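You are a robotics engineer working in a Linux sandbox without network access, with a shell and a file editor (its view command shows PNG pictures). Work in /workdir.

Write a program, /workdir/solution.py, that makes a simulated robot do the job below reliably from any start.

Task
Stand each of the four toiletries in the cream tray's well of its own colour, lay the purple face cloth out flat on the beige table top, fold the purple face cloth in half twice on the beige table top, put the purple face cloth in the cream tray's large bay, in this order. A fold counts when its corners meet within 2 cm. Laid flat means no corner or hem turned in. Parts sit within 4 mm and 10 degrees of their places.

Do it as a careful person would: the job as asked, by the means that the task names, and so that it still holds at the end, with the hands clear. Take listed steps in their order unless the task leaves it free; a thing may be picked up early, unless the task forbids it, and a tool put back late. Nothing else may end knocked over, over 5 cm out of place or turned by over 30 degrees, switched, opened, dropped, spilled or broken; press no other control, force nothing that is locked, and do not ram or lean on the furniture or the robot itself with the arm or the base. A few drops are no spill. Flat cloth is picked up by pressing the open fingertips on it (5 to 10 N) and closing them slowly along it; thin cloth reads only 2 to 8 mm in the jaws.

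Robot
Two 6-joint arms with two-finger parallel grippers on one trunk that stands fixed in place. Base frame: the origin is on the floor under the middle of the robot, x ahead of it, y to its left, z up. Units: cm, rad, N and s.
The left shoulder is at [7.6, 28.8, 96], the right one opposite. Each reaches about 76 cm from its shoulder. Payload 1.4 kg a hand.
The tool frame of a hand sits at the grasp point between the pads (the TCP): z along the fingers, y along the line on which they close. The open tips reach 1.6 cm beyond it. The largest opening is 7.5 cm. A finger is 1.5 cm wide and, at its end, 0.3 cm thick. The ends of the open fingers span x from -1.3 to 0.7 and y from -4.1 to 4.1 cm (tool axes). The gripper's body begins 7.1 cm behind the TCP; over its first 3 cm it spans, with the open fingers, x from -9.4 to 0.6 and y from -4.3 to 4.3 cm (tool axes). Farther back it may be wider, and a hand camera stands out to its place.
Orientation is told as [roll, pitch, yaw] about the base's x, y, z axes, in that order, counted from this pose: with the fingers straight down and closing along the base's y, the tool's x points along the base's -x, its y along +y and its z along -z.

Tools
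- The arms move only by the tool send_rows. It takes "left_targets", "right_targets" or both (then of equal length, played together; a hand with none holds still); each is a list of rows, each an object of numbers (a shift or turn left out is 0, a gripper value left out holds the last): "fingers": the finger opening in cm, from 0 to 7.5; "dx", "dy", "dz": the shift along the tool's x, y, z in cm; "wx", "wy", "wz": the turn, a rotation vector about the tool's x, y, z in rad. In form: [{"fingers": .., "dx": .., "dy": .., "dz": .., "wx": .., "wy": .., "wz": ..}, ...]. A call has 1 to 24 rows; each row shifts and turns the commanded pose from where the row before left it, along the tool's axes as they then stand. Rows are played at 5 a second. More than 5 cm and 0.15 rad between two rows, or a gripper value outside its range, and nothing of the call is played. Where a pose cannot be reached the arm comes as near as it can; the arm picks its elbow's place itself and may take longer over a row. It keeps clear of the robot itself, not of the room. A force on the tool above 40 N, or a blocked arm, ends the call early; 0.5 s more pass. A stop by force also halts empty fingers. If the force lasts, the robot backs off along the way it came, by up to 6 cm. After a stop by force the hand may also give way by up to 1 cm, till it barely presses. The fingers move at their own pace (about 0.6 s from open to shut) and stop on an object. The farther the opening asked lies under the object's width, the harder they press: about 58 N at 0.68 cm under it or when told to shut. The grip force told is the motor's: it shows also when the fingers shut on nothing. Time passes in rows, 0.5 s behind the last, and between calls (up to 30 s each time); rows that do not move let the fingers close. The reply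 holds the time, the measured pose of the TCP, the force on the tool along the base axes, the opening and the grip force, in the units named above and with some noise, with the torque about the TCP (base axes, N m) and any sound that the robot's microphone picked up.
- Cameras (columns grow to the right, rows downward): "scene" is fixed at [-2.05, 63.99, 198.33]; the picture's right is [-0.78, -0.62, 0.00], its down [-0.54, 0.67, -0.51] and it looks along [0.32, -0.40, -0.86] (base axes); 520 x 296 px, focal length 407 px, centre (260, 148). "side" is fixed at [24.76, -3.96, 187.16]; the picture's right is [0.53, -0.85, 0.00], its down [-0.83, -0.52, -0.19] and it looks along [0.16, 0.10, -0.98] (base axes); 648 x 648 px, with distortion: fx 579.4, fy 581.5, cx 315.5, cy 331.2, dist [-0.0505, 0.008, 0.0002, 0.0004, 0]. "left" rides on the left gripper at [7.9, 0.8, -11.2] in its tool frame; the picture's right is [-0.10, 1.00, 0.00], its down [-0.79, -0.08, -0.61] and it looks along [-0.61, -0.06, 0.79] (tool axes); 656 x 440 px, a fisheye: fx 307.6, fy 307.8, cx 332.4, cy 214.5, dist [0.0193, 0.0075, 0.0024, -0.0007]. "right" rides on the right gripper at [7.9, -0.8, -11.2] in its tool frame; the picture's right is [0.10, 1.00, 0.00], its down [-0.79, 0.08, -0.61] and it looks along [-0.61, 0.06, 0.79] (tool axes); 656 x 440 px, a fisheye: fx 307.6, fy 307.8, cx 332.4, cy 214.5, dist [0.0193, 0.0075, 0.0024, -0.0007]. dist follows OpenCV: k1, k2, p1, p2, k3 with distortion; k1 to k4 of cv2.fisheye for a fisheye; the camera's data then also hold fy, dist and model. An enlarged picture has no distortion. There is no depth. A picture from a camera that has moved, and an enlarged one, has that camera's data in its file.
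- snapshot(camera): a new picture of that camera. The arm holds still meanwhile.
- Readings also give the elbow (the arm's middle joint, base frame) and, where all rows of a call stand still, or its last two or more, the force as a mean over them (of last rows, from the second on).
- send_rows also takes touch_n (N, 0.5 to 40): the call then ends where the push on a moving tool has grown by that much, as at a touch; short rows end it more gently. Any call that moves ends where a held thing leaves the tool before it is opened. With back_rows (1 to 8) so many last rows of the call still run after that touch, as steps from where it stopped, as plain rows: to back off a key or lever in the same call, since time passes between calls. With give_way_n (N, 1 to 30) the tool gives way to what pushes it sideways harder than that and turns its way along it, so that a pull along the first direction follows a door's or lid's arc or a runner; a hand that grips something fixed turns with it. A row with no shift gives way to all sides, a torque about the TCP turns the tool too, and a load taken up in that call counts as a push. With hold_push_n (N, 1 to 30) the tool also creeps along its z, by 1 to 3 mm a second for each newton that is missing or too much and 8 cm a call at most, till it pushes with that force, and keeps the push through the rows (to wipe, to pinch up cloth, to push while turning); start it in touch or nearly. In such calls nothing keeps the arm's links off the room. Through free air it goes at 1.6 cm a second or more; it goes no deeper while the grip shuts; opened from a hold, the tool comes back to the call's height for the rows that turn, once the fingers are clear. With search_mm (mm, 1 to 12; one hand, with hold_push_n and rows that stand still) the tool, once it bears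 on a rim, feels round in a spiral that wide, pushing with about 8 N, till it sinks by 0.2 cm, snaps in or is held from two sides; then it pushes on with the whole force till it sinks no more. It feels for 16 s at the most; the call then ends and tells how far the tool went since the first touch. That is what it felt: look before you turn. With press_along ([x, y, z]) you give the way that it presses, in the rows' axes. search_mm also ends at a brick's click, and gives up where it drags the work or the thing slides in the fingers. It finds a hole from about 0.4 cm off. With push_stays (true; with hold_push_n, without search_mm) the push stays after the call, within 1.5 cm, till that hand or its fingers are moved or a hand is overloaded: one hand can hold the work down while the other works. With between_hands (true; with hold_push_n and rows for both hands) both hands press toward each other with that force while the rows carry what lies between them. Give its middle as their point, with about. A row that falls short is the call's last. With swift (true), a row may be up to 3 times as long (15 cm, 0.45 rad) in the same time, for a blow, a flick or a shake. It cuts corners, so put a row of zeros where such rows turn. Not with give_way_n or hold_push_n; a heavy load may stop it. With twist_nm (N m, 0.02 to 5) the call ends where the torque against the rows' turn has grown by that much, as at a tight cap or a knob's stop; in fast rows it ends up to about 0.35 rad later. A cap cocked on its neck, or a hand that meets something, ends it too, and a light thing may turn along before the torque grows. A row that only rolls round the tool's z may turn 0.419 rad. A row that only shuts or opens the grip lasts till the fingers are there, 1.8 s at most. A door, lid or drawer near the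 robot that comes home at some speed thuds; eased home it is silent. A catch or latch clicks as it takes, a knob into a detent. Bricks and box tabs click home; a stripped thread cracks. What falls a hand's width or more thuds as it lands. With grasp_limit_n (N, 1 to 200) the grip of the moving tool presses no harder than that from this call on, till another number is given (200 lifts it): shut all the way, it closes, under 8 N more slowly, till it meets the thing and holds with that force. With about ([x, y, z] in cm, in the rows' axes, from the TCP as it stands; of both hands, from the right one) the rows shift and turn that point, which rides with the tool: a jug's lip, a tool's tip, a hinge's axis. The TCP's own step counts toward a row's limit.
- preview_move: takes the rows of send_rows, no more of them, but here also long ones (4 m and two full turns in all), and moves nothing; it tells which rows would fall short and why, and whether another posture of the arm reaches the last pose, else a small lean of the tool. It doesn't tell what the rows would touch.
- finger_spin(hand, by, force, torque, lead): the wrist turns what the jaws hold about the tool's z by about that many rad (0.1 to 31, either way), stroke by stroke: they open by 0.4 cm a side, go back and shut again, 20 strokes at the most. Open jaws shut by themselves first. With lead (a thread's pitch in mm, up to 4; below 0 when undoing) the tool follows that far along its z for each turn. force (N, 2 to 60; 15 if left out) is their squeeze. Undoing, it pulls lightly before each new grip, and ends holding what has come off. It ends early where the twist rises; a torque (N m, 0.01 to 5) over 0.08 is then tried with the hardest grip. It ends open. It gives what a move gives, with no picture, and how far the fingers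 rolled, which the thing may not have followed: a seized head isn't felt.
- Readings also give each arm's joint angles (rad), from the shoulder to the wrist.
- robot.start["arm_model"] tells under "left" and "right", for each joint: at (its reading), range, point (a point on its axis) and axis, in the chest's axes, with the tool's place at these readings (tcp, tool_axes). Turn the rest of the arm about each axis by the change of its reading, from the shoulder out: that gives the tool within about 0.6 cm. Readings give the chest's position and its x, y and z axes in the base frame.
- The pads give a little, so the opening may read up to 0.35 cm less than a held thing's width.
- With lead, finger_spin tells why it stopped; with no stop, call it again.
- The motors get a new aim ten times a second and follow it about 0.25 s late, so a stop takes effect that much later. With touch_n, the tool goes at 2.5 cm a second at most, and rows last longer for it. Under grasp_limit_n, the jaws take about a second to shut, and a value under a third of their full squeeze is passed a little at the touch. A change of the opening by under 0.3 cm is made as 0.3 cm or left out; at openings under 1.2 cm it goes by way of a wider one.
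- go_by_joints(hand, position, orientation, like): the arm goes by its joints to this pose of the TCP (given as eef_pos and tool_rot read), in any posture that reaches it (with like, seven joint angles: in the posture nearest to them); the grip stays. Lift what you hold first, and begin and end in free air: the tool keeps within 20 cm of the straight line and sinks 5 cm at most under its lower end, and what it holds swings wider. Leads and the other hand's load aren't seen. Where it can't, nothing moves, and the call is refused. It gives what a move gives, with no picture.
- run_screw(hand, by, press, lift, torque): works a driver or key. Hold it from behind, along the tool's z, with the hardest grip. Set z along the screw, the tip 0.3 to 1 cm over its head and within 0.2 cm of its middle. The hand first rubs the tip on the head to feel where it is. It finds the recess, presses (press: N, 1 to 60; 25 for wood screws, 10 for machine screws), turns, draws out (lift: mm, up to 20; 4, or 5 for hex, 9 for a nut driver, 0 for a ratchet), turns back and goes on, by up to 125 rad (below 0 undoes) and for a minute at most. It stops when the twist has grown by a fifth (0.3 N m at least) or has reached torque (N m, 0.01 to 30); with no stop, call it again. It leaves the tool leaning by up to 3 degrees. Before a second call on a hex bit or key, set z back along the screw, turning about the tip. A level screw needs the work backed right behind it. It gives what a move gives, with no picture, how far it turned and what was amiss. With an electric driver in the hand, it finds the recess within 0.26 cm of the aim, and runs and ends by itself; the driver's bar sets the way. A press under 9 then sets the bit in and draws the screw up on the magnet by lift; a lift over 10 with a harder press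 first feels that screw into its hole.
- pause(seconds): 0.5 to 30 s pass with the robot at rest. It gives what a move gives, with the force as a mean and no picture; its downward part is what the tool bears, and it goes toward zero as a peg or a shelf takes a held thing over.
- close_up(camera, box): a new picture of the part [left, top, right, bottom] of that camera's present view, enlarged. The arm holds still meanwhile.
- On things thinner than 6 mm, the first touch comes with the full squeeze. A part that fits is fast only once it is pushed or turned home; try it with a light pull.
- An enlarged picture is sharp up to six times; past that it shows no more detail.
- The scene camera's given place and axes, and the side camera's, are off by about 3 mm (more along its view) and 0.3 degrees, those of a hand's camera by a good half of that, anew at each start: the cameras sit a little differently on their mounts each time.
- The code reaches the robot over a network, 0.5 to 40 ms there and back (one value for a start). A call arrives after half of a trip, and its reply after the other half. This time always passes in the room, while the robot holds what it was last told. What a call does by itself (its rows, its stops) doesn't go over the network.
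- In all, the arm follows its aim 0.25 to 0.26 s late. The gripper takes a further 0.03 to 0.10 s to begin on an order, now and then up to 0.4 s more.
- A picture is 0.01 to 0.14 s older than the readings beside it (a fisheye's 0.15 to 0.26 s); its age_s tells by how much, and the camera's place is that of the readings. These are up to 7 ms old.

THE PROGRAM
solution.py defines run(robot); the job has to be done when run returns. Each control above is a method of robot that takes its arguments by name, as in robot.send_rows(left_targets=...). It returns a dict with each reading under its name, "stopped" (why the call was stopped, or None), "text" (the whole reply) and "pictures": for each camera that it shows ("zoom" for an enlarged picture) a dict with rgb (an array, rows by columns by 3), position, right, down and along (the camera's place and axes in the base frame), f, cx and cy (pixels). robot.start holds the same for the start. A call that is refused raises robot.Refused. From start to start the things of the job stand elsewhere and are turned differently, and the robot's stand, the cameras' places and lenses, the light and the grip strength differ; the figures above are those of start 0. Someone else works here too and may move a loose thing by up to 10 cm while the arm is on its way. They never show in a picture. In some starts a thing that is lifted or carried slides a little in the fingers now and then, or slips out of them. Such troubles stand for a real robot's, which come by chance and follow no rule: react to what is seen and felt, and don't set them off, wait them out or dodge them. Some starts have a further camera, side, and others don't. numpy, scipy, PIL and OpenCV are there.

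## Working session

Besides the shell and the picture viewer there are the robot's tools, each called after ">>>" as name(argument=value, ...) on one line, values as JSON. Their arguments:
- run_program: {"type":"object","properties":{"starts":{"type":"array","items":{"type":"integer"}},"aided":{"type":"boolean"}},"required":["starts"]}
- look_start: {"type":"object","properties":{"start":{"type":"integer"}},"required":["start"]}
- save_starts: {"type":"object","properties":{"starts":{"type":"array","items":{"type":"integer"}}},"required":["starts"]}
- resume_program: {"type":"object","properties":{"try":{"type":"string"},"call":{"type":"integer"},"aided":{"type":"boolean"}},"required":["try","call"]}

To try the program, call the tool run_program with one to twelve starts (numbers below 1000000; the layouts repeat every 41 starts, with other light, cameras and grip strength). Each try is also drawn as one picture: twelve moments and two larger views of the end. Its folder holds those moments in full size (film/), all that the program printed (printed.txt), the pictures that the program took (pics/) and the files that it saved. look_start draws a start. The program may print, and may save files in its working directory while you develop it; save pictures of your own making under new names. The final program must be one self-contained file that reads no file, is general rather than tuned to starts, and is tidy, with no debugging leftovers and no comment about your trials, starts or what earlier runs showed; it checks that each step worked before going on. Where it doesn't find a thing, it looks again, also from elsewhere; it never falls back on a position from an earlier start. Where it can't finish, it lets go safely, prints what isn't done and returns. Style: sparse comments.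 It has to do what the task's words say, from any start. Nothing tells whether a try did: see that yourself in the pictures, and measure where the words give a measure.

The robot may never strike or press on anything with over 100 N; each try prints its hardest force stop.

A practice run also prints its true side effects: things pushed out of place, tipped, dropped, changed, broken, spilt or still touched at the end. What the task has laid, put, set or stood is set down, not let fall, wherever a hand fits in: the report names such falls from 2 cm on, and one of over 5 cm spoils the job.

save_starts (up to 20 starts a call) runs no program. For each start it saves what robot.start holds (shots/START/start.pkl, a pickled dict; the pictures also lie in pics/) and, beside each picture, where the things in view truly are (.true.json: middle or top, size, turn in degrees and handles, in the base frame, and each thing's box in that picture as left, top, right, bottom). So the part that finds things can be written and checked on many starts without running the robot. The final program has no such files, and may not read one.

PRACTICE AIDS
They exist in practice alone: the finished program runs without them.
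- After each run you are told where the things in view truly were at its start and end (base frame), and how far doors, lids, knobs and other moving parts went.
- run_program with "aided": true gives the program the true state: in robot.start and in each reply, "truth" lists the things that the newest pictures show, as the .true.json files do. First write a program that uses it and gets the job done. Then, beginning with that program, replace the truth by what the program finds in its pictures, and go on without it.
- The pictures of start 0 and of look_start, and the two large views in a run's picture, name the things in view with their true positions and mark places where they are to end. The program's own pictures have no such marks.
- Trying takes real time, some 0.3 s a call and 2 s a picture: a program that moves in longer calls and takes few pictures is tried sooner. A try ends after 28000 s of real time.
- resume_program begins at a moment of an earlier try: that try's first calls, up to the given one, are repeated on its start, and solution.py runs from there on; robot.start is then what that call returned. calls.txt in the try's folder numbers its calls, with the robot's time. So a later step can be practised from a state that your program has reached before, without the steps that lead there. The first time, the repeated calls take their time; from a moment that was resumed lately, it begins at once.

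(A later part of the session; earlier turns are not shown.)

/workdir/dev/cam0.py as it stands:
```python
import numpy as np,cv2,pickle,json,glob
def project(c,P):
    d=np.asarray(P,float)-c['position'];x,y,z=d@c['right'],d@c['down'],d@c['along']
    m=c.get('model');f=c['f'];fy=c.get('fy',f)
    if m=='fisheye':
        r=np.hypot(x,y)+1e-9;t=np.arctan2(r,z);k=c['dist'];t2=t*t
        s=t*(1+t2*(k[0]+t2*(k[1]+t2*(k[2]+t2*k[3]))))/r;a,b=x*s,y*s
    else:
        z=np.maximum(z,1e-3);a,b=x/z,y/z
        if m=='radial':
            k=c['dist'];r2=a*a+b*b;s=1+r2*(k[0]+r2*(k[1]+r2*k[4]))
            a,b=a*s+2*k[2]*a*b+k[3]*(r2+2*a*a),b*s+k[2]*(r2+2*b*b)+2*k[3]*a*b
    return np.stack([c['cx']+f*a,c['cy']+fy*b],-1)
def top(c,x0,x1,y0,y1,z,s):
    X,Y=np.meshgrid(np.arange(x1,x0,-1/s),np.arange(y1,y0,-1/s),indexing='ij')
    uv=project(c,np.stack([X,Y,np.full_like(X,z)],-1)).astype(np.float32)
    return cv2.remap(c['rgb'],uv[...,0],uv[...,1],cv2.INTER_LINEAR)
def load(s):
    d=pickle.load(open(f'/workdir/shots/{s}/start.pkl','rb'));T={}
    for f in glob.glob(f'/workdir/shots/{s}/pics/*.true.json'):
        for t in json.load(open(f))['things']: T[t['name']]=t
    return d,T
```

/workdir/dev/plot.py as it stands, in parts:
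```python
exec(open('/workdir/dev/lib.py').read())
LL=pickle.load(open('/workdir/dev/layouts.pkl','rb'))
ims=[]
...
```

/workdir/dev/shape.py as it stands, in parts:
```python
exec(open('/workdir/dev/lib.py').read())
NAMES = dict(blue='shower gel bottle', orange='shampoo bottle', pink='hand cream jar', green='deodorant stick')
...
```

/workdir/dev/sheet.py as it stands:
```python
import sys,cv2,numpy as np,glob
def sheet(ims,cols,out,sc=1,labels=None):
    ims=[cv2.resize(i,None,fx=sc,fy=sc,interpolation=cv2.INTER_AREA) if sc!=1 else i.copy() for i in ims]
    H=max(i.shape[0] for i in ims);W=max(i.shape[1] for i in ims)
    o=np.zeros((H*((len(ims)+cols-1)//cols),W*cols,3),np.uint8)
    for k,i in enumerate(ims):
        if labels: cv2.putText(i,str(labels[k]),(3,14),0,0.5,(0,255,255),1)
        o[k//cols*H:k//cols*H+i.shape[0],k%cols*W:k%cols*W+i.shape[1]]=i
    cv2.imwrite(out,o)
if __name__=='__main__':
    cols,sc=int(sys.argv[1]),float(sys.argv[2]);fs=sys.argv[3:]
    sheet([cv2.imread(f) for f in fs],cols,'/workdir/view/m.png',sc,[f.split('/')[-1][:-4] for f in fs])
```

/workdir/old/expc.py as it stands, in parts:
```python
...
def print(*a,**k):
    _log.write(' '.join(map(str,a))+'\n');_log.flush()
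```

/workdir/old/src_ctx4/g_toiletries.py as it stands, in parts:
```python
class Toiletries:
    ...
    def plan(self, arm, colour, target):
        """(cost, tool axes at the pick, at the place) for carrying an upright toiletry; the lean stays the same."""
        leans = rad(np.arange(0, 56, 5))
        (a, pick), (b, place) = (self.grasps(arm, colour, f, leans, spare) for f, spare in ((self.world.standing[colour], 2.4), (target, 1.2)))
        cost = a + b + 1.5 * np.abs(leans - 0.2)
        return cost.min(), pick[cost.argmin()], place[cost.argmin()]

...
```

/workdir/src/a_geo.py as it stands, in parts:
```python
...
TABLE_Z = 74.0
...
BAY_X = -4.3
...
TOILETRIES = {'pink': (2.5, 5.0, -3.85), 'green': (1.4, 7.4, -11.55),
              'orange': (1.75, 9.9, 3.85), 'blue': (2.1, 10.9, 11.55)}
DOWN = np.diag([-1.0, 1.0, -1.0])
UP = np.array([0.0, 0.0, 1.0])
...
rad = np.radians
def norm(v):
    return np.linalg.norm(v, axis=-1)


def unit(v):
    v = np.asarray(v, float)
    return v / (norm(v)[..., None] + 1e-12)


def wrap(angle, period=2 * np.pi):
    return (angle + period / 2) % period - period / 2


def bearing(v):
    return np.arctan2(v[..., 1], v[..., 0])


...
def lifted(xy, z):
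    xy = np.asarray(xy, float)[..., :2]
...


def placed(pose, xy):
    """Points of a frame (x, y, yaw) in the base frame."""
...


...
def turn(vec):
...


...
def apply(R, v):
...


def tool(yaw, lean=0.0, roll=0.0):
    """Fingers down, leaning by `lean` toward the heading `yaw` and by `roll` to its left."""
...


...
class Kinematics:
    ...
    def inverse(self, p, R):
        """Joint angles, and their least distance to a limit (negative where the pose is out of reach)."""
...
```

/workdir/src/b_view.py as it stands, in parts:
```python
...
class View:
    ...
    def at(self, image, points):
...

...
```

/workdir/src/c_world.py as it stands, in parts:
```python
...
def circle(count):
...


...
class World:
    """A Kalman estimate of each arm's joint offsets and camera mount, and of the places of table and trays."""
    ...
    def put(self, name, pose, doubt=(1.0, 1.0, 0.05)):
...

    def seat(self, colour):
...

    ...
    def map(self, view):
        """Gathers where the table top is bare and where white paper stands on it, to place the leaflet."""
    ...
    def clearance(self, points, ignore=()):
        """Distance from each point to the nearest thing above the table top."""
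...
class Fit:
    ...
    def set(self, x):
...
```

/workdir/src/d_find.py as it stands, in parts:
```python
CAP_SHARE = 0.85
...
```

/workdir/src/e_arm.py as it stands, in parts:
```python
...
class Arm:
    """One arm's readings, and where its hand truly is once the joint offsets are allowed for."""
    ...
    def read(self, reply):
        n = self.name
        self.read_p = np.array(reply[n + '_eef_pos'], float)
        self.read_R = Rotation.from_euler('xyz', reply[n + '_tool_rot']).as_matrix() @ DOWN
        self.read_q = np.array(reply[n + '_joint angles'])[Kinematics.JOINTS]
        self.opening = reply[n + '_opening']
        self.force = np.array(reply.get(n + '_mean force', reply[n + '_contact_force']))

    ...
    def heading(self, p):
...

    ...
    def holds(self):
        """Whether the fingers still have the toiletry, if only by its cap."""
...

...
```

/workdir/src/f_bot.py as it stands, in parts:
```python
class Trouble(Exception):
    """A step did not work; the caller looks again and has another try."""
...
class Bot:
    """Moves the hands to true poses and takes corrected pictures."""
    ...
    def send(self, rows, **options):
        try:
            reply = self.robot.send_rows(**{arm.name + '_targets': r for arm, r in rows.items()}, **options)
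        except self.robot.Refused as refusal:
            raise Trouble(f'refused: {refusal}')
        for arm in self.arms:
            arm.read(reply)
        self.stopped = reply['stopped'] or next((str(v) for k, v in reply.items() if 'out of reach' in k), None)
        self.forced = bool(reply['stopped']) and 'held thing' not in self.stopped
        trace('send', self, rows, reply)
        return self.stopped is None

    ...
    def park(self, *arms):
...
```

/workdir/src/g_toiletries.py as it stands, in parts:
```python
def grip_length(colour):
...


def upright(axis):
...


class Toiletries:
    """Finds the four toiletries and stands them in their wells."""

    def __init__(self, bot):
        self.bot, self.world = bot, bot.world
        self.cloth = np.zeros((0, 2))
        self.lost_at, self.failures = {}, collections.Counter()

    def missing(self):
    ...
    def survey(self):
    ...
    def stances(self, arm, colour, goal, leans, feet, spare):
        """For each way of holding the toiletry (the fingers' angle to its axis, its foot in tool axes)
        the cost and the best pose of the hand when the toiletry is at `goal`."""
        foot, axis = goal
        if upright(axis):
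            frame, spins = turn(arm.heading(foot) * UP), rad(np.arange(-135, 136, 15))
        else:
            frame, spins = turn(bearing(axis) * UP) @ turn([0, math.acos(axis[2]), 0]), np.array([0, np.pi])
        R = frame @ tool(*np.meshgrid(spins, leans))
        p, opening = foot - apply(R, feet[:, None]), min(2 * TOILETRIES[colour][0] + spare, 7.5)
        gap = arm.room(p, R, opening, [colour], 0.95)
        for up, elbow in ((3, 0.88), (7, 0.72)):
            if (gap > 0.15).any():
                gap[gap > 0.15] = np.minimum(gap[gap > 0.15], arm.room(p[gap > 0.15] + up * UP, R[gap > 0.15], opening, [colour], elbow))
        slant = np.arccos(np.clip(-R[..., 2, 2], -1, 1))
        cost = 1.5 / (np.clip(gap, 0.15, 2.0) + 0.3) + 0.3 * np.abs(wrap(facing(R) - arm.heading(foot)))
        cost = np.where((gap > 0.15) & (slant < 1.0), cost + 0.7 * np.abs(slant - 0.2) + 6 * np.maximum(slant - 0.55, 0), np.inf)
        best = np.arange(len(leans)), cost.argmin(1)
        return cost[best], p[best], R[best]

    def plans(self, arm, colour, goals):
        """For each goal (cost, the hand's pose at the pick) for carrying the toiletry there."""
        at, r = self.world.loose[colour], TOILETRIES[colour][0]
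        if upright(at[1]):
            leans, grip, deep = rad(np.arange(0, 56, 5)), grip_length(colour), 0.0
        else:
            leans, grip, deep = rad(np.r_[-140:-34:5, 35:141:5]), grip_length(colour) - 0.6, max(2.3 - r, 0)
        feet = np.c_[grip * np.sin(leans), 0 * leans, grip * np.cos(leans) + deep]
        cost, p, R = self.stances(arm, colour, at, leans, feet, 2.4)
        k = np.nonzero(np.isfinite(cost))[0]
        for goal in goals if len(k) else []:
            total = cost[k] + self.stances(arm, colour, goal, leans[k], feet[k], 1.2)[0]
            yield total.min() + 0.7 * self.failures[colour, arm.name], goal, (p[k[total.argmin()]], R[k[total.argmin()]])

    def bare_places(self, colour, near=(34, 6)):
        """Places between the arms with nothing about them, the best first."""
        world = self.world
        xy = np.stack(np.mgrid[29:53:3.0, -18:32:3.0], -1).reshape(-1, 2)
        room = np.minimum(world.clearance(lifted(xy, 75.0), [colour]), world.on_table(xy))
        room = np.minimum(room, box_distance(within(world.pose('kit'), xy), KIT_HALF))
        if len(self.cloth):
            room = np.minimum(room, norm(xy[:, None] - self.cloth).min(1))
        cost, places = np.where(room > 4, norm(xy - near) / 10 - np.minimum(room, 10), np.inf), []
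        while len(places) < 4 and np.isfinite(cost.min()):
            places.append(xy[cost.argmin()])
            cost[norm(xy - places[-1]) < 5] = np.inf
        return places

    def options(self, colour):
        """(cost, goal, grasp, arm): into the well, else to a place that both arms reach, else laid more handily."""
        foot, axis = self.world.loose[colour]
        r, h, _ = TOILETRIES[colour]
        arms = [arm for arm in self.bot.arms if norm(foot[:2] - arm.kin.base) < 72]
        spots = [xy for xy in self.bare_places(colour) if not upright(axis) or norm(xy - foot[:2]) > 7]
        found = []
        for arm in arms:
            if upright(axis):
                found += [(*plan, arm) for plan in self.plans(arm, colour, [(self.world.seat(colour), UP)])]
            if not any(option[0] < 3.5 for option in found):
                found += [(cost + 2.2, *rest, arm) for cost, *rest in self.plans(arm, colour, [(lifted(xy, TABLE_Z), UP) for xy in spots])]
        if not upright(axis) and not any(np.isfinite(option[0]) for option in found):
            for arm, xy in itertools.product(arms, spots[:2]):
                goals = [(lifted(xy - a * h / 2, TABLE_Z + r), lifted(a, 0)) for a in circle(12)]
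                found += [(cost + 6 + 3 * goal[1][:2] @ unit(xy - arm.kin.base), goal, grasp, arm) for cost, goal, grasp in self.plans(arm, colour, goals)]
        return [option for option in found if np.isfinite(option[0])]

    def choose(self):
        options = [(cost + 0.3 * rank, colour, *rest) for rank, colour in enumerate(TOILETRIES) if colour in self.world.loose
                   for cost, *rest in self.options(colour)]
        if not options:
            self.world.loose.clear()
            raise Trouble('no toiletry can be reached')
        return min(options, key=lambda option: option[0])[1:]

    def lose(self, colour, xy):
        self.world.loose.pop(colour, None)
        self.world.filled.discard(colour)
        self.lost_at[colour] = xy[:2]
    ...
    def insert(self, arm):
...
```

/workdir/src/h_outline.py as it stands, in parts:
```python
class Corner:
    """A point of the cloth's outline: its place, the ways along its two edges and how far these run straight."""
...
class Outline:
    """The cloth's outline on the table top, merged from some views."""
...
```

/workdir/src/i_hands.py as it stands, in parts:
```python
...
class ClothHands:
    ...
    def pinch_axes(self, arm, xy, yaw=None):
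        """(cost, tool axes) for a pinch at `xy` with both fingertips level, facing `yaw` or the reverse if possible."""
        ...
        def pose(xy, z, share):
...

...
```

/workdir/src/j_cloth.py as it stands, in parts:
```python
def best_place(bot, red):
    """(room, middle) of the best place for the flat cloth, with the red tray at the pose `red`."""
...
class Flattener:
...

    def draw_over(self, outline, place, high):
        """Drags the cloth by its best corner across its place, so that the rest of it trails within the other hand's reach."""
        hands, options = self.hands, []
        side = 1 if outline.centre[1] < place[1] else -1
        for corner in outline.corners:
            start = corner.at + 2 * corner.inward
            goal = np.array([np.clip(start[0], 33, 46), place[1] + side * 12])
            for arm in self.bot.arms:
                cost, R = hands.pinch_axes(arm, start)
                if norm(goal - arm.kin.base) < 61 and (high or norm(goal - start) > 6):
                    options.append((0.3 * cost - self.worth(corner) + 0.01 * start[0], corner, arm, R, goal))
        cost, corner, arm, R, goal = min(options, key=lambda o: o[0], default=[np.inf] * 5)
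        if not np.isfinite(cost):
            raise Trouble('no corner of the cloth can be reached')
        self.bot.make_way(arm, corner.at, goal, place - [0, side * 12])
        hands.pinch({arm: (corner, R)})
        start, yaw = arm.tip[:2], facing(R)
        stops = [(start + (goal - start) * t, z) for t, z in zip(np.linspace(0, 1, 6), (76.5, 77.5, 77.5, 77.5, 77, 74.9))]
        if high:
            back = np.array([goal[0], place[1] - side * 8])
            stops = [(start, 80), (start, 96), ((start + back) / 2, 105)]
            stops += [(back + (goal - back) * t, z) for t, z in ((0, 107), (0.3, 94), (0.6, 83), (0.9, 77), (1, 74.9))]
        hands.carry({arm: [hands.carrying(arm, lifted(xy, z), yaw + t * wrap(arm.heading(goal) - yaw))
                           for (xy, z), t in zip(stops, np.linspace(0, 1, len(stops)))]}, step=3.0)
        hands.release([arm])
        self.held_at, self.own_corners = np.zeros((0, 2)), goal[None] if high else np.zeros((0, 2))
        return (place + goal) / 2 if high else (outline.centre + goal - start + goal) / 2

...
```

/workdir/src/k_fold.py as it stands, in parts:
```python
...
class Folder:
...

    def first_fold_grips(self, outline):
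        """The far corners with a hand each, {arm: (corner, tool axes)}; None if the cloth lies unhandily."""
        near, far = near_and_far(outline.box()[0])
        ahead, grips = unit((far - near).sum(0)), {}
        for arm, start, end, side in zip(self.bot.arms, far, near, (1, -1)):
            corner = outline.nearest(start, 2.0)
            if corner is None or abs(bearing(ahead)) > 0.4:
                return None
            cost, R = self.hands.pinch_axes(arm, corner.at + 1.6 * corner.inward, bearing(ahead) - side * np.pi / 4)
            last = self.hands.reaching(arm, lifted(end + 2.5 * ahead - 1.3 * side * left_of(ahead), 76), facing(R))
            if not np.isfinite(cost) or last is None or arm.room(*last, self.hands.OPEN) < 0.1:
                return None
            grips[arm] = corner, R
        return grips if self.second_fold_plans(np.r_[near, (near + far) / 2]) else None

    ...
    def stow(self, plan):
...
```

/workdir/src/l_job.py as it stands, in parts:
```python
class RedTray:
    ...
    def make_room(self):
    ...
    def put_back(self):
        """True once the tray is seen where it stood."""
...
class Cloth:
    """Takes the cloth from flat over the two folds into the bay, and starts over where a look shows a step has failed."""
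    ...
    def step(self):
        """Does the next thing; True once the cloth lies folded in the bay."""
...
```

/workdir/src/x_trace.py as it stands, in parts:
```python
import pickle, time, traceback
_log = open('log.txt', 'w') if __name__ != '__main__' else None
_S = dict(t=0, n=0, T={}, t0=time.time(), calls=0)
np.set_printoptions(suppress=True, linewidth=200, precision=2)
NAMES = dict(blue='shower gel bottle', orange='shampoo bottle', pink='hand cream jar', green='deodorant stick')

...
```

```bash
cd /workdir && cat > dev/fake.py <<'EOF'
# kinematic stand-in: no pictures, world from a saved layout; for testing the planners
exec(open('/workdir/dev/lib.py').read())
def trace(*a):pass
LL=pickle.load(open('/workdir/dev/layouts.pkl','rb'))
N=dict(blue='shower gel bottle',orange='shampoo bottle',pink='hand cream jar',green='deodorant stick')
from cam0 import load as load_start
class Fake:
    class Refused(Exception):pass
    def __init__(s,k):
        s.start,s.T=load_start(k);s.r=dict(s.start);s.r['stopped']=None;s.A={n:Arm(n,s.start,World()) for n in('left','right')};s.t=0;s.n=0
    def send_rows(s,**k):
        for n,a in s.A.items():
            rows=k.get(n+'_targets')
            if not rows:continue
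            assert len(rows)<=24
            a.read(s.r);p,R=a.read_p,a.read_R
            for r in rows:
                d=np.array([r.get(x,0.) for x in('dx','dy','dz')]);w=np.array([r.get(x,0.) for x in('wx','wy','wz')]);assert norm(d)<=5 and norm(w)<=.15
                p=p+R@d;R=R@turn(w)
                if 'fingers' in r:s.r[n+'_opening']=r['fingers']
            q,m=a.kin.inverse(p,R);assert m>-.02,(n,p,m)
            s.r[n+'_eef_pos']=p;s.r[n+'_tool_rot']=Rotation.from_matrix(R@DOWN).as_euler('xyz');s.r[n+'_joint angles']=np.insert(q,2,0);L=len(rows)
        s.t+=L*.2+.5;s.n+=1;return s.r
def setup(k):
    rb=Fake(k);bot=Bot(rb);W=bot.world;l=LL[k%41];W.put('table',[*l['table'][:2],0]);W.put('kit',[*l['tray'][:2],rad(l['tray'][2])]);W.put('red',[*l['red'][:2],rad(l['red'][2])])
    W.leaflet=np.r_[l['leaf'][:2],rad(l['leaf'][2])];red=W.pose('red')
    for c,o in zip(('blue','orange','pink','green'),((4,4),(-4,4),(-4,-4),(4,-4))): W.loose[c]=lifted(placed(red,o),74.4),UP
    play=bot.play
    def unpressed(*a,**k):k['press']=False;return play(*a,**k)
    bot.play=unpressed
    return rb,bot,l
class V:confirms={'kit','red'}
if __name__=='__main__':
  for k in map(int,sys.argv[1:]) if sys.argv[1:] else range(41):
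    rb,bot,l=setup(k);W=bot.world;job=Toiletries(bot);job.note=lambda v:None;bot.look=lambda a:V;job.measure=lambda *a:None;job.has_slid=lambda *a:False;t0=time.time()
    C=np.array(l['cloth'])[:,:2];job.cloth=np.array([a+(b-a)*t for a in C for b in C for t in(0,.25,.5)])
    find_toiletry=lambda v,c,w,f,r,ly:w.loose[c];is_seated=lambda *a:True
    g0=bot.grip
    def grip(arms,o,rest=1):
        g0(arms,o,rest)
        if rest==3: arms[0].opening=rb.r[arms[0].name+'_opening']=(o+.9)/CAP_SHARE-.1
    bot.grip=grip;out=[]
    def trace(kind,b,*a):
        if kind=='carry':out.append(a[0][0]+a[1][0].upper()+'%d'%a[4]+('' if norm(a[2]-W.seat(a[0]))<1 else str(a[2][:2].astype(int))))
        if kind=='trouble':out.append('TROUBLE '+str(a[0]))
    try:
        job.survey()
        for _ in range(10):
            if job.step():break
        bot.park(*bot.arms)
    except Trouble as e: out.append('TROUBLE '+str(e))
    print(k,' '.join(out),round(rb.t),rb.n,'%.0fs'%(time.time()-t0),flush=True)
EOF
export OMP_NUM_THREADS=1 OPENBLAS_NUM_THREADS=1; timeout 500 python3 dev/fake.py 0 9 34 2>&1 | tail -20
```

```text
0 pL34 bR34 gR9[35 -6] gL9 oR10[41  0] oL9 149 77 10s
9 gL9 oL15 pL10 bL29 118 59 7s
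34 pL9 oL9 gL15 bL25 123 60 5s
```

```bash
cd /workdir && export OMP_NUM_THREADS=1 OPENBLAS_NUM_THREADS=1; (timeout 550 python3 dev/fake.py $(seq 1 2 39) > /tmp/f1.txt 2>&1 & timeout 550 python3 dev/fake.py $(seq 2 2 40) > /tmp/f2.txt 2>&1; wait); sort -n /tmp/f1.txt /tmp/f2.txt | cut -c1-200
```

```text
1 gL9 pL9 oL15 bL15 119 59 6s
2 pL9 oL15 gL29 bL29 118 56 5s
3 gL9 pL15 oL15 bL24 121 58 5s
4 pL20 oL29 gL34 bR10[35  6] bL9 134 67 8s
5 pL20 oL29 gL34 bR9[35  0] bL15 141 68 8s
6 pR10[35  0] pL10 gR9[35  0] gL10 oR9[35  0] oL10 bR9[35  6] bL15 189 98 15s
7 pL10 oL9 gL20 bL25 118 57 5s
8 pL15 oL24 gL25 bR9[35  6] bL10 139 68 7s
9 gL9 oL15 pL10 bL29 118 59 5s
10 gR34 pR10[35  6] pL9 oR9[35  6] oL9 bR9[35  6] bL15 172 87 11s
11 pL34 gR9[35  0] gL20 oR9[35  0] oL25 bR9[35  0] bL25 173 86 11s
12 pL10 gL20 oL15 bL30 134 63 5s
13 gR29 pR9[35  0] pL9 oR9[35  0] oL9 bR10[35  0] bL24 168 85 10s
14 gR20 pR29 oR34 bR9[32  3] bL9 119 64 7s
15 gL9 oL15 pL9 bL20 113 57 4s
16 gL15 oL9 pL9 bL24 116 57 5s
17 pL9 oL10 gL20 bL24 125 61 5s
18 pL24 oL35 gR9[35  6] gL15 bR9[35  6] bL20 161 78 10s
19 oL10 pL9 gL15 bL24 128 60 5s
20 gL24 oL20 pL9 bL34 114 56 4s
21 gL9 pL9 oL20 bR9[29 12] bL9[35 21] bL10[29 12] bL9[35 21] bL10[29 12] bL9[35 21] bL10[29 12] 201 111 11s
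22 gL15 pL9 oL15 bL24 119 57 6s
23 oL15 pL10 gL20 bL29 123 59 6s
24 oL9 pL9 gL20 bL24 128 59 5s
25 pL34 gR15[35  6] gL10 oR9[35  0] oL9 bR10[35  6] bL10 173 89 12s
26 pL29 oL34 bR34 gR9[35  3] gL9 131 67 8s
27 gL20 pL29 oR15[35 12] oL10[47 15] oL9[35 12] oL10[47 15] oL9[35 12] oL10[47 15] oL9[35 12] oL10[47 15] 183 106 18s
28 gR29 pR9[35 -6] pL9 oR9[35 -6] oL9 bR10[35  0] bL24 172 85 11s
29 oL15 bL20 gL0 pL0 120 59 5s
30 gL29 oL20 pL9 bR34 130 61 5s
31 pL24 oL34 gR9[35  0] gL10 bR9[35  6] bL34 164 77 13s
32 pL20 oL30 gL34 bR9[35  6] bL10 143 70 8s
33 pL15 oL29 gL34 bR9[35  6] bL9 150 72 8s
34 pL9 oL9 gL15 bL25 123 60 6s
35 pL29 gR9[35  6] gL4 oR9[35  6] oL9 bR9[35  6] bL9 174 88 14s
36 gR29 pR9[41 -3] pL9 oR10[35  3] oL9 bR9[35  3] bL24 172 87 12s
37 pL15 oL20 gL34 bR9[35  6] bL9 137 67 10s
38 pL15 gL29 oL29 bR9[35  6] bL10 137 68 10s
39 oL9 pL9 gL20 bL24 129 61 5s
40 pL29 gR15[35  0] gL29 oR9[35 -6] oL9 bR9[35  0] bL9 170 86 13s
```

```bash
cd /workdir && python3 - <<'EOF'
import re
s=open('src/g_toiletries.py').read()
old=s[s.index("        found = []\n        for arm in arms:\n            if upright(axis):"):s.index("        if not upright(axis) and not any(np.isfinite")]
new='''        seat = self.world.seat(colour), UP
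        found = [(*plan, arm) for arm in arms if upright(axis) for plan in self.plans(arm, colour, [seat])]
        if not any(option[0] < 3.5 for option in found):
            last_leg = min(self.stances(arm, colour, seat, *holds(colour, True), 1.2)[0].min() for arm in self.bot.arms)
            found += [(cost + min(last_leg, 20) + 1.3, *rest, arm) for arm in arms
                      for cost, *rest in self.plans(arm, colour, [(lifted(xy, TABLE_Z), UP) for xy in spots])]
'''
s=s.replace(old,new)
old=s[s.index("        at, r = self.world.loose[colour]"):s.index("        cost, p, R = self.stances(arm, colour, at")]
s=s.replace(old,'''        at = self.world.loose[colour]
        leans, feet = holds(colour, upright(at[1]))
''')
s=s.replace('''class Toiletries:''','''def holds(colour, standing):
    """The ways to hold a toiletry: the fingers' angles to its axis, and its foot in tool axes."""
    if standing:
        leans, grip, deep = rad(np.arange(0, 56, 5)), grip_length(colour), 0.0
    else:
        leans, grip, deep = rad(np.r_[-140:-34:5, 35:141:5]), grip_length(colour) - 0.6, max(2.3 - TOILETRIES[colour][0], 0)
    return leans, np.c_[grip * np.sin(leans), 0 * leans, grip * np.cos(leans) + deep]


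class Toiletries:''')
s=s.replace('''        """For each way of holding the toiletry (the fingers' angle to its axis, its foot in tool axes)
        the cost and the best pose of the hand when the toiletry is at `goal`."""''','''        """For each way of holding the toiletry, the cost and the best pose of the hand when the toiletry is at `goal`."""''')
s=s.replace("found += [(cost + 6 + 3 * goal","found += [(cost + 8 + 3 * goal")
open('src/g_toiletries.py','w').write(s)
EOF
export OMP_NUM_THREADS=1 OPENBLAS_NUM_THREADS=1; timeout 500 python3 dev/fake.py 21 27 0 31 2>&1 | tail -20
cat > dev/fakecloth.py <<'EOF'
src=open('/workdir/dev/fake.py').read().split("if __name__")
exec(src[0])
RealOutline=Outline
class FO:
    found=True
    def __init__(s,P):
        P=np.array(P,float);s.ring=np.concatenate([np.linspace(a,b,int(norm(b-a)/.2),endpoint=False) for a,b in zip(P,np.roll(P,-1,0))]);s.seen=np.ones(len(s.ring),bool);s.centre=P.mean(0);s.area=cv2.contourArea(P.astype(np.float32))
        s.corners=[Corner(s.ring,s.seen,norm(s.ring-p).argmin(),.2) for p in P]
    nearest=Outline.nearest;box=Outline.box
def fsetup(k):
    rb,bot,l=setup(k);W=bot.world;W.loose={};W.filled=set(TOILETRIES)
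    bot.look=lambda a:V
    send=bot.send
    def s2(rows,**k):
        for r in rows.values():
            for x in r:
                if x.get('fingers')==0:x['fingers']=1.0
        return send(rows,**k)
    bot.send=s2
    bot.play({bot.left:[(np.array([26,36,98.]),tool(0.))],bot.right:[(np.array([20,-30,98.]),tool(0.))]})
    return rb,bot,l
hem_shift=lambda *a:0.0
if __name__=='__main__':
  for k in map(int,sys.argv[1:]) if sys.argv[1:] else range(41):
    rb,bot,l=fsetup(k);W=bot.world;C=np.array(l['cloth'])[:,:2];cl=Cloth(bot,C.mean(0));t0=time.time()
    out=['%.1f'%best_place(bot,W.pose('red'))[0]]
    def wrapm(obj,name,tag):
        f=getattr(obj,name)
        def g(*a):
            out.append(tag(*a));return f(*a)
        setattr(obj,name,g)
    lean=lambda R:'%d'%np.degrees(np.arccos(min(1,-R[2,2])))
    wrapm(cl.tray,'slide',lambda g:'slide%+d'%(g[1]-W.pose('red')[1]))
    wrapm(cl.flattener,'spread',lambda *a:'spread');wrapm(cl.flattener,'draw_over',lambda *a:'draw'+'H'*a[2])
    wrapm(cl.folder,'first_fold',lambda o,g:'F1(%s)'%','.join(lean(R) for _,R in g.values()))
    wrapm(cl.folder,'second_fold',lambda p:'F2(%s%s%+d)'%(p[1].name[0],lean(p[5]),p[3][1].round()))
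    wrapm(cl.folder,'stow',lambda p:'stow(%s%s in%d body%d q%d c%.1f)'%(p[1].name[0],lean(p[4]),np.degrees(bearing(p[3])),np.degrees(bearing(p[6])),np.degrees(wrap(bearing(p[6])-W.pose('kit')[2])),p[0]))
    try:cl.tray.make_room()
    except Trouble as e:out.append('TROUBLE '+str(e))
    cl.cleared=3
    room,p=best_place(bot,W.pose('red'));out.append('%.1f'%room);h=14.75
    sq=np.array([[-1,-1],[1,-1],[1,1],[-1,1]])
    def shapes():
        yield [C[3],C[2],C[1],C[0]+[0,6]]
        yield np.array([[2,14],[-1,-14],[16,-14],[20,0]])+p
        yield np.array([[-1,-1],[1,-1],[1,.8],[-.5,1]])*h+p
        yield sq*h+p
        yield sq*[7.6,h]+p-[7.1,0]
        yield sq*7.8+p-[7.1,0]+[0,7*np.sign(cl.open_corners[0][1]-p[1])]
        yield sq*7.8+placed(W.pose('kit'),[BAY_X,0])
    for P in shapes():
        o=FO(P);Outline=lambda *a,**k:o
        try:
            cl.centre=o.centre
            if cl.step():out.append('DONE')
        except Trouble as e:out.append('TROUBLE '+str(e))
    try:
        for _ in range(2):cl.tray.put_back()
        bot.park(*bot.arms)
    except Trouble as e:out.append('TROUBLE '+str(e))
    print(k,p,*out,round(rb.t),'%.0fs'%(time.time()-t0),flush=True)
EOF
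timeout 400 python3 dev/fakecloth.py 0 5 6 2>&1 | tail -20
```

```text
21 gL9 pL9 oL20 bL39 124 58 9s
27 gL20 pL29 oL39 bR14[35 12] bL10[47 15] bL9[35 12] bL10[47 15] bL9[35 12] bL10[47 15] bL9[35 12] 196 109 14s
0 pL34 bR34 gR9[41  0] gL9 oR10[41  0] oL9 152 79 14s
31 pL24 oL34 gR9[35  0] gL10 bR9[35  0] bL35 158 76 13s
0 [43.5 -7.5] -0.5 slide-6 2.9 draw spread spread F1(29,15) F2(r0+1) stow(l0 in0 body105 q-90 c0.8) DONE slide+6 171 13s
5 [43.5 -4. ] -2.0 slide-6 1.0 draw spread spread F1(24,20) F2(l0-1) stow(l4 in0 body100 q90 c0.7) DONE slide+6 174 11s
6 [44.5  0. ] 5.5 5.5 draw spread spread F1(24,24) F2(r0+1) stow(l0 in-89 body11 q90 c0.6) DONE 147 8s
```

```bash
cd /workdir && export OMP_NUM_THREADS=1 OPENBLAS_NUM_THREADS=1; cat > /tmp/t.py <<'EOF'
src=open('/workdir/dev/fake.py').read().split("if __name__")
exec(src[0])
for k in range(41):
    rb,bot,l=setup(k);W=bot.world;job=Toiletries(bot);o=[]
    for c in TOILETRIES:
        W.loose={};W.filled=set(TOILETRIES)-{c};s=W.seat(c)
        r=[job.stances(a,c,(s,UP),*holds(c,True),1.2)[0] for a in bot.arms];a=np.argmin([x.min() for x in r])
        o.append('%s r%.0f %s%d c%.1f'%(c[0],norm(s[:2]-bot.arms[a].kin.base),'LR'[a],5*r[a].argmin(),r[a].min()))
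    if k in(21,27) or any(float(x.split('c')[-1])>1.6 for x in o):print(k,o,W.pose('kit'),W.leaflet)
rb,bot,l=setup(27);W=bot.world;job=Toiletries(bot);c='blue';s=W.seat(c);print(s);arm=bot.left
leans,feet=holds(c,True);spins=rad(np.arange(-45,46,15));R=turn(arm.heading(s)*UP)@tool(*np.meshgrid(spins,leans));p=s-apply(R,feet[:,None]);W.loose={};W.filled=set(TOILETRIES)-{c}
for up,el in((0,.95),(3,.88),(7,.72)):print(arm.room(p+up*UP,R,5.4,[c],el)[6:]);print(arm.kin.inverse(p+up*UP,R)[0][6:,3,2])
EOF
python3 /tmp/t.py
```

```text
21 ['p r45 L10 c1.1', 'g r37 L10 c0.8', 'o r52 L20 c0.8', 'b r60 L40 c2.0'] [43.6  64.5  -1.19] [75.   48.   -0.05]
27 ['p r57 L30 c1.0', 'g r54 L20 c0.8', 'o r61 L40 c1.9', 'b r65 L50 c3.5'] [48.9  56.3  -0.09] [82.   43.   -0.16]
[59.87 66.93 74.4 ]
[[-99.   -99.   -99.   -99.   -99.   -99.   -99.  ]
 [-99.   -99.   -99.   -99.   -99.   -99.   -99.  ]
 [-99.   -99.   -99.   -99.   -99.   -99.   -99.  ]
 [-99.   -99.   -99.   -99.   -99.   -99.   -99.  ]
 [-99.   -99.   -99.     1.08 -99.   -99.   -99.  ]
 [-99.   -99.     1.86   0.9    0.66 -99.   -99.  ]]
[0.5  0.5  0.25 0.77 0.99 1.16]
[[-99.   -99.   -99.   -99.   -99.   -99.   -99.  ]
 [-99.   -99.   -99.   -99.   -99.   -99.   -99.  ]
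 [-99.   -99.   -99.   -99.   -99.   -99.   -99.  ]
 [-99.   -99.   -99.   -99.   -99.   -99.   -99.  ]
 [-99.   -99.     2.86   2.97   3.13 -99.   -99.  ]
 [-99.     2.9    2.77   2.74   2.88   2.57 -99.  ]]
[0.5  0.5  0.19 0.69 0.95 1.13]
[[-99.   -99.   -99.   -99.   -99.   -99.   -99.  ]
 [-99.   -99.   -99.   -99.   -99.   -99.   -99.  ]
 [-99.   -99.   -99.   -99.   -99.   -99.   -99.  ]
 [-99.   -99.   -99.   -99.   -99.   -99.   -99.  ]
 [-99.   -99.     5.3    5.76   6.19 -99.   -99.  ]
 [-99.     5.     5.4    5.76   5.72   4.44 -99.  ]]
[0.5  0.5  0.5  0.49 0.85 1.06]
```

```bash
cd /workdir && python3 - <<'EOF'
s=open('src/g_toiletries.py').read()
a=s.index("    def plans(self, arm, colour, goals):");b=s.index("    def bare_places")
s=s[:a]+'''    def plans(self, colour, at, goals):
        """(cost, goal, the hand's pose at the pick, arm) for carrying the toiletry from `at` to these goals."""
        leans, feet = holds(colour, upright(at[1]))
        plans = []
        for arm in [arm for arm in self.bot.arms if norm(at[0][:2] - arm.kin.base) < 72]:
            cost, p, R = self.stances(arm, colour, at, leans, feet, 2.4)
            k = np.nonzero(np.isfinite(cost))[0]
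            for goal in [goal for goal in goals if len(k) and norm(goal[0][:2] - arm.kin.base) < 72]:
                total = cost[k] + self.stances(arm, colour, goal, leans[k], feet[k], 1.2)[0]
                plans.append((total.min() + 0.7 * self.failures[colour, arm.name], goal, (p[k[total.argmin()]], R[k[total.argmin()]]), arm))
        return [plan for plan in plans if np.isfinite(plan[0])]

'''+s[b:]
a=s.index("    def options(self, colour):");b=s.index("    def choose")
s=s[:a]+'''    def options(self, colour):
        """Plans into the well, else to a place from which it can be reached, else to lay the toiletry more handily."""
        at, seat = self.world.loose[colour], (self.world.seat(colour), UP)
        r, h, _ = TOILETRIES[colour]
        found = self.plans(colour, at, [seat]) if upright(at[1]) else []
        if any(plan[0] < 3.5 for plan in found):
            return found
        spots = [xy for xy in self.bare_places(colour) if not upright(at[1]) or norm(xy - at[0][:2]) > 7]
        for cost, goal, *rest in self.plans(colour, at, [(lifted(xy, TABLE_Z), UP) for xy in spots]):
            onward = min((plan[0] for plan in self.plans(colour, goal, [seat])), default=20)
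            found.append((cost + onward + 0.4, goal, *rest))
        if not found and not upright(at[1]):
            goals = [(lifted(xy - a * h / 2, TABLE_Z + r), lifted(a, 0)) for xy in spots[:2] for a in circle(12)]
            found = [(cost + 8 + 3 * goal[1][:2] @ unit(goal[0][:2] - arm.kin.base), goal, grasp, arm)
                     for cost, goal, grasp, arm in self.plans(colour, at, goals)]
        return found

'''+s[b:]
s=s.replace('''    def choose(self):
        options = [(cost + 0.3 * rank, colour, *rest) for rank, colour in enumerate(TOILETRIES) if colour in self.world.loose
                   for cost, *rest in self.options(colour)]
        if not options:
            self.world.loose.clear()
            raise Trouble('no toiletry can be reached')
        return min(options, key=lambda option: option[0])[1:]
''','''    def choose(self):
        """The next toiletry and its plan; the short ones go first, so that the tall ones are not in their way."""
        options = []
        for rank, colour in enumerate(TOILETRIES):
            if colour in self.world.loose and not any(option[0] < 3.0 + 0.3 * rank for option in options):
                options += [(cost + 0.3 * rank, colour, *rest) for cost, *rest in self.options(colour)]
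        if not options:
            self.world.loose.clear()
            raise Trouble('no toiletry can be reached')
        return min(options, key=lambda option: option[0])[1:]
''')
open('src/g_toiletries.py','w').write(s)
EOF
export OMP_NUM_THREADS=1 OPENBLAS_NUM_THREADS=1; (timeout 550 python3 dev/fake.py $(seq 1 2 39) > /tmp/f1.txt 2>&1 & timeout 550 python3 dev/fake.py $(seq 0 2 40) > /tmp/f2.txt 2>&1; wait); sort -n /tmp/f1.txt /tmp/f2.txt | cut -c1-200
```

```text
0 pL34 gR15[35  0] gL9 oR10[35 -6] oL9 bR34 156 79 11s
1 pL9 gL9 oL15 bL15 120 59 4s
2 pL9 gL29 oL15 bL29 119 56 5s
3 pL15 gL9 oL15 bL24 126 59 4s
4 pL20 gL34 oL29 bR10[35  0] bL10 136 69 10s
5 pL20 gL34 oL29 bR9[35  0] bL15 136 67 7s
6 gR9[35  0] gL10 oR9[35  0] oL10 pR10[35  0] pL10 bR9[35  6] bL15 189 98 28s
7 pL10 gL20 oL9 bL25 119 56 6s
8 pL15 gL25 oL24 bR9[35  6] bL10 137 69 8s
9 pL10 gL9 oL15 bL29 120 59 6s
10 gR34 oR9[35  0] oL10 pR10[35  0] pL10 bR9[35  6] bL15 171 86 22s
11 pL34 gR9[35  6] gL20 oR9[35  6] oL24 bR9[35  6] bL24 183 90 17s
12 pL10 gL20 oL15 bL30 134 63 5s
13 gR29 oR9[41 -3] oL10 pR9[41 -3] pL10 bR10[35  0] bL24 167 85 22s
14 pR29 gR20 oR34 bR9[32  3] bL9 119 64 6s
15 pL9 gL9 oL15 bL20 115 57 5s
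16 pL9 gL15 oL9 bL24 120 58 4s
17 pL9 gL20 oL10 bL24 125 59 4s
18 pL24 oL35 gR9[35  6] gL15 bR9[35  6] bL20 161 78 12s
19 pL9 gL15 oL10 bL24 130 61 5s
20 pL15 gL24 oL20 bL34 116 57 3s
21 pL9 gL9 oL20 bL39 125 60 6s
22 pL9 gL15 oL15 bL24 121 59 3s
23 pL15 gL20 oL15 bL29 124 59 4s
24 pL9 gL20 oL9 bL24 131 62 3s
25 pL34 gR15[35  6] gL10 oR9[35  6] oL10 bR10[35  6] bL10 174 89 13s
26 pL29 gR14[41  3] gL10 oL34 bR34 144 72 7s
27 pL29 gL20 oL39 bL50 122 58 9s
28 gR29 oR9[35 -6] oL9 pR9[41  0] pL9 bR10[35 -6] bL24 173 86 14s
29 pL24 gL4 oL15 bL20 128 60 3s
30 pL9 gL29 oL20 bR34 130 62 5s
31 pL24 gR9[35  0] gL10 oL34 bR9[35  6] bL34 160 76 9s
32 pL20 gL34 oL30 bR9[35  6] bL10 144 70 6s
33 pL15 gL34 oL29 bR9[35  0] bL9 149 72 7s
34 pL9 gL15 oL9 bL25 124 59 4s
35 pL29 oR9[35  0] oL10 gR9[35  0] gL5 bR9[35  0] bL10 173 88 16s
36 gR29 oR10[41  3] oL10 pR9[35  3] pL9 bR9[35  3] bL24 171 86 18s
37 pL15 gL34 oL20 bR9[35  6] bL9 141 68 7s
38 pL15 gL29 oL29 bR9[35  6] bL10 137 68 7s
39 pL9 gL20 oL9 bL24 131 62 5s
40 pL29 oR9[35 -6] oL9 bR9[35 -6] bL9 gR9[35 -6] gL29 171 86 17s
```

```bash
cd /workdir && export OMP_NUM_THREADS=1 OPENBLAS_NUM_THREADS=1; (timeout 550 python3 dev/fakecloth.py $(seq 1 2 39) > /tmp/f1.txt 2>&1 & timeout 550 python3 dev/fakecloth.py $(seq 0 2 40) > /tmp/f2.txt 2>&1; wait); sort -n /tmp/f1.txt /tmp/f2.txt | cut -c1-220
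```

```text
0 [43.5 -7.5] -0.5 slide-6 2.9 draw spread spread F1(29,15) F2(r0+1) stow(l0 in0 body105 q-90 c0.8) DONE slide+6 171 8s
1 [42.5 21.5] 2.6 2.6 draw spread spread F1(15,39) F2(l0-1) stow(l0 in0 body167 q-90 c0.9) DONE 160 8s
2 [44.5 -2.5] -3.3 slide-12 2.5 draw spread spread F1(24,20) F2(r0+1) stow(l0 in0 body106 q90 c0.7) DONE slide+12 176 8s
3 [42.5 17.5] 3.4 3.4 spread spread spread F1(15,34) F2(l0-1) stow(l0 in90 body180 q-90 c0.8) DONE 166 9s
4 [44.5  1. ] 0.9 slide-5 4.1 draw spread spread F1(24,24) F2(l0-1) stow(l0 in0 body101 q-90 c0.6) DONE slide+5 169 9s
5 [43.5 -4. ] -2.0 slide-6 1.0 draw spread spread F1(24,20) F2(l0-1) stow(l4 in0 body100 q90 c0.7) DONE slide+6 174 7s
6 [44.5  0. ] 5.5 5.5 draw spread spread F1(24,24) F2(r0+1) stow(l0 in-89 body11 q90 c0.6) DONE 147 8s
7 [46.5  2.5] -3.0 slide-11 2.8 spread spread spread F1(24,29) F2(l0-1) stow(l0 in0 body102 q90 c0.7) DONE slide+11 187 9s
8 [44.5  4. ] 1.6 slide-4 3.8 draw spread spread F1(20,24) F2(l0-1) stow(l0 in0 body-171 q-90 c0.7) DONE slide+4 176 9s
9 [42.5 18.5] -3.4 slide-6 3.7 spread spread spread F1(15,39) F2(l0+1) stow(l0 in-90 body4 q90 c0.6) DONE slide+6 201 11s
10 [42.5 -0.5] 3.6 3.6 spread spread spread F1(20,20) F2(r0+1) stow(l0 in0 body9 q90 c0.7) DONE 162 6s
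11 [44.5  2.5] 4.8 4.8 draw spread spread F1(20,24) F2(l0-1) stow(l0 in0 body96 q90 c0.6) DONE 152 7s
12 [42.5 12.5] 4.8 4.8 draw spread spread F1(15,29) F2(l0-1) stow(l0 in0 body99 q90 c0.7) DONE 157 7s
13 [44.5 -6. ] 3.0 3.0 draw spread spread F1(24,20) F2(r0+1) stow(l0 in0 body15 q90 c0.7) DONE 149 7s
14 [ 42.5 -10. ] -1.5 slide-11 3.5 draw spread spread F1(24,15) F2(r0+1) stow(l0 in0 body171 q-90 c0.7) DONE slide+11 173 8s
15 [42.5  7. ] 1.8 slide-8 3.8 spread spread spread F1(15,24) F2(l0-1) stow(l0 in0 body-167 q-89 c0.7) DONE slide+8 196 10s
16 [42.5 18. ] 3.3 3.3 draw spread spread F1(15,34) F2(l0-1) stow(l0 in0 body-179 q-90 c0.9) DONE 161 10s
17 [42.5 16. ] 2.2 2.2 spread spread spread F1(15,34) F2(l0-1) stow(l0 in0 body171 q-90 c0.9) DONE 169 9s
18 [44.5  3. ] 3.2 3.2 draw spread spread F1(20,24) F2(l0-1) stow(l0 in0 body99 q90 c0.6) DONE 149 8s
19 [42.5 13.5] 3.7 3.7 spread spread spread F1(15,29) F2(l0-1) stow(l0 in90 body-167 q-89 c0.7) DONE 167 9s
20 [43.5 11. ] 3.2 3.2 spread spread spread F1(15,29) F2(l4+1) stow(l0 in0 body-177 q-90 c0.8) DONE 164 8s
21 [42.5 18. ] -2.0 slide-3 3.7 draw spread spread F1(15,34) F2(l0+1) stow(l0 in-90 body21 q90 c0.5) DONE slide+3 189 12s
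22 [44.5  5.5] -0.6 slide-9 4.0 spread spread spread F1(20,29) F2(l0-1) stow(l0 in0 body78 q-89 c0.7) DONE slide+9 183 8s
23 [42.5 14.5] 3.5 3.5 spread spread spread F1(15,30) F2(l0-1) stow(l0 in90 body-170 q-90 c0.8) DONE 160 10s
24 [42.5 12.5] 2.2 2.2 draw TROUBLE no corner of the cloth can be reached spread spread F1(15,29) F2(l0-1) stow(l0 in0 body89 q-90 c0.7) DONE 139 9s
25 [44.5 -3.5] 1.3 slide-3 4.0 draw spread spread F1(24,20) F2(r0+1) stow(l9 in-90 body-77 q90 c0.9) DONE slide+3 162 9s
26 [44.5 -6. ] -0.3 slide-9 4.5 draw spread spread F1(29,20) F2(r0+1) stow(l0 in0 body97 q-90 c0.7) DONE slide+9 172 9s
27 [42.5 17. ] 1.7 slide-3 2.8 spread spread spread F1(15,34) F2(l0-1) stow(l0 in0 body85 q90 c0.7) DONE slide+3 187 10s
28 [44.5 -8. ] 4.8 4.8 draw spread spread F1(29,20) F2(r0+1) stow(l0 in-89 body10 q90 c0.7) DONE 142 9s
29 [42.5 13.5] 3.6 3.6 spread spread spread F1(15,29) F2(l0-1) stow(l0 in0 body-170 q-90 c0.7) DONE 169 8s
30 [43.5 -3. ] -1.9 slide-10 2.4 spread spread spread F1(24,20) F2(l0-1) stow(l0 in0 body71 q-90 c0.6) DONE slide+10 187 9s
31 [44.5  8.5] 4.1 4.1 spread spread spread F1(20,29) F2(l0-1) stow(l0 in0 body86 q90 c0.7) DONE 154 8s
32 [44.5  4.5] 3.0 3.0 spread spread spread F1(20,24) F2(l0-1) stow(l0 in0 body78 q-90 c0.7) DONE 158 8s
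33 [44.5  5.5] 3.4 3.4 spread spread spread F1(20,29) F2(l0-1) stow(l0 in0 body163 q90 c0.7) DONE 166 8s
34 [42.5 13.5] 3.7 3.7 draw TROUBLE no corner of the cloth can be reached spread spread F1(15,29) F2(l0-1) stow(l0 in0 body169 q-90 c0.7) DONE 139 8s
35 [44.5  5. ] 5.7 5.7 draw TROUBLE no corner of the cloth can be reached spread spread F1(20,24) F2(l0-1) stow(l0 in0 body178 q-90 c0.7) DONE 132 7s
36 [44.5 -6. ] 4.6 4.6 draw spread spread F1(24,20) F2(r0+1) stow(l0 in0 body10 q90 c0.7) DONE 146 8s
37 [42.5  7.5] 3.0 3.0 spread spread spread F1(15,25) F2(l0-1) stow(l0 in0 body175 q-90 c0.7) DONE 162 7s
38 [44.5  2. ] 1.0 slide-4 3.9 draw spread spread F1(20,24) F2(l0-1) stow(l0 in0 body91 q90 c0.6) DONE slide+4 172 10s
39 [42.5 12. ] 3.1 3.1 draw spread spread F1(15,29) F2(l0-1) stow(l0 in0 body65 q90 c0.7) DONE 158 8s
40 [42.5 -8.5] -2.4 slide-7 1.5 draw spread spread F1(25,15) F2(r9-1) stow(l10 in0 body-12 q-90 c0.8) DONE slide+7 172 10s
```

```bash
cd /workdir && export OMP_NUM_THREADS=1 OPENBLAS_NUM_THREADS=1; cat > /tmp/t.py <<'EOF'
src=open('/workdir/dev/fakecloth.py').read().split("hem_shift=lambda")
exec(src[0])
for k in (24,34,35):
    rb,bot,l=fsetup(k);W=bot.world;C=np.array(l['cloth'])[:,:2];cl=Cloth(bot,C.mean(0));o=FO([C[3],C[2],C[1],C[0]+[0,6]])
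    print(k,C.round().tolist(),'red',W.pose('red'),'kit',W.pose('kit'),best_place(bot,W.pose('red')))
    for c in o.corners:
        xy=c.at+2*c.inward;print('  ',c.at,round(c.squareness,1),[(round(norm(xy-a.kin.base)),cl.hands.pinch_axes(a,xy)[0].round(1)) for a in bot.arms],W.clearance(lifted(xy,74.5)).round(1))
EOF
python3 /tmp/t.py; cat dev/plot.py | head -30
```

```text
24 [[52.0, -18.0], [64.0, -14.0], [48.0, -28.0], [38.0, -15.0]] red [ 29.88 -14.35  -1.33] kit [42.9  50.1   3.12] (np.float64(2.161389352874593), array([42.5, 12.5]))
   [ 38.3 -15.2] 0.1 [(57, np.float64(inf)), (37, np.float64(0.5))] 1.6
   [ 47.7 -28.3] 0.9 [(70, np.float64(inf)), (42, np.float64(0.3))] 6.7
   [ 64.1 -14.1] 0.0 [(72, np.float64(inf)), (58, np.float64(0.5))] 18.4
   [ 52.5 -12.2] 0.0 [(64, np.float64(inf)), (49, np.float64(0.2))] 14.0
34 [[64.0, -14.0], [71.0, -4.0], [65.0, -26.0], [49.0, -16.0]] red [ 29.98 -13.32  -1.69] kit [35.6  52.6  -1.76] (np.float64(3.7138354919925103), array([42.5, 13.5]))
   [ 48.8 -15.8] 0.1 [(64, np.float64(inf)), (47, np.float64(0.1))] 13.0
   [ 65.4 -26.5] 0.3 [(80, np.float64(inf)), (59, np.float64(0.5))] 8.4
   [71.  -3.7] 0.0 [(73, np.float64(inf)), (68, np.float64(inf))] 12.6
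   [63.9 -7.5] 0.0 [(71, np.float64(inf)), (62, np.float64(0.7))] 16.4
35 [[59.0, -29.0], [70.0, -25.0], [53.0, -39.0], [43.0, -27.0]] red [ 33.95 -25.82  -1.9 ] kit [39.2  40.5  -1.61] (np.float64(5.709213943881725), array([44.5,  5. ]))
   [ 43.4 -26.6] 0.1 [(69, np.float64(inf)), (39, np.float64(-0.0))] 3.2
   [ 53.  -39.1] 1.0 [(82, np.float64(inf)), (48, np.float64(0.1))] 10.9
   [ 70.1 -24.6] 0.0 [(83, np.float64(inf)), (62, np.float64(0.7))] 22.8
   [ 58.9 -23.1] 0.0 [(76, np.float64(inf)), (53, np.float64(0.3))] 15.5
exec(open('/workdir/dev/lib.py').read())
LL=pickle.load(open('/workdir/dev/layouts.pkl','rb'))
ims=[]
for k in range(41):
    l=LL[k];im=np.full((170,230,3),255,np.uint8);px=lambda P:np.int32(np.c_[(75-np.array(P)[:,1])*1.8,(100-np.array(P)[:,0])*1.8])
    def rect(p,h,c):cv2.polylines(im,[px(placed(np.array([p[0],p[1],rad(p[2])]),np.array([[1,1],[1,-1],[-1,-1],[-1,1]])*h))],True,c,1,cv2.LINE_AA)
    rect([*l['table'][:2],0],TABLE_SIZE/2,(150,150,150));rect(l['tray'],KIT_HALF,(160,120,0));rect(l['red'],[8,8],(255,0,0));rect(l['leaf'],LEAFLET_HALF,(0,0,0))
    for c in TOILETRIES:cv2.circle(im,tuple(px([placed(np.r_[l['tray'][:2],rad(l['tray'][2])],well(c))])[0].tolist()),3,(0,150,0),1)
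    cv2.polylines(im,[px(np.array(l['cloth'])[:,:2])],True,(150,0,200),1,cv2.LINE_AA)
    for y in(30,-30):cv2.circle(im,tuple(px([[6,y]])[0].tolist()),3,(0,0,255),-1)
    cv2.putText(im,str(k),(2,14),0,.5,(0,0,0),1);ims.append(im)
show(ims,7)
```

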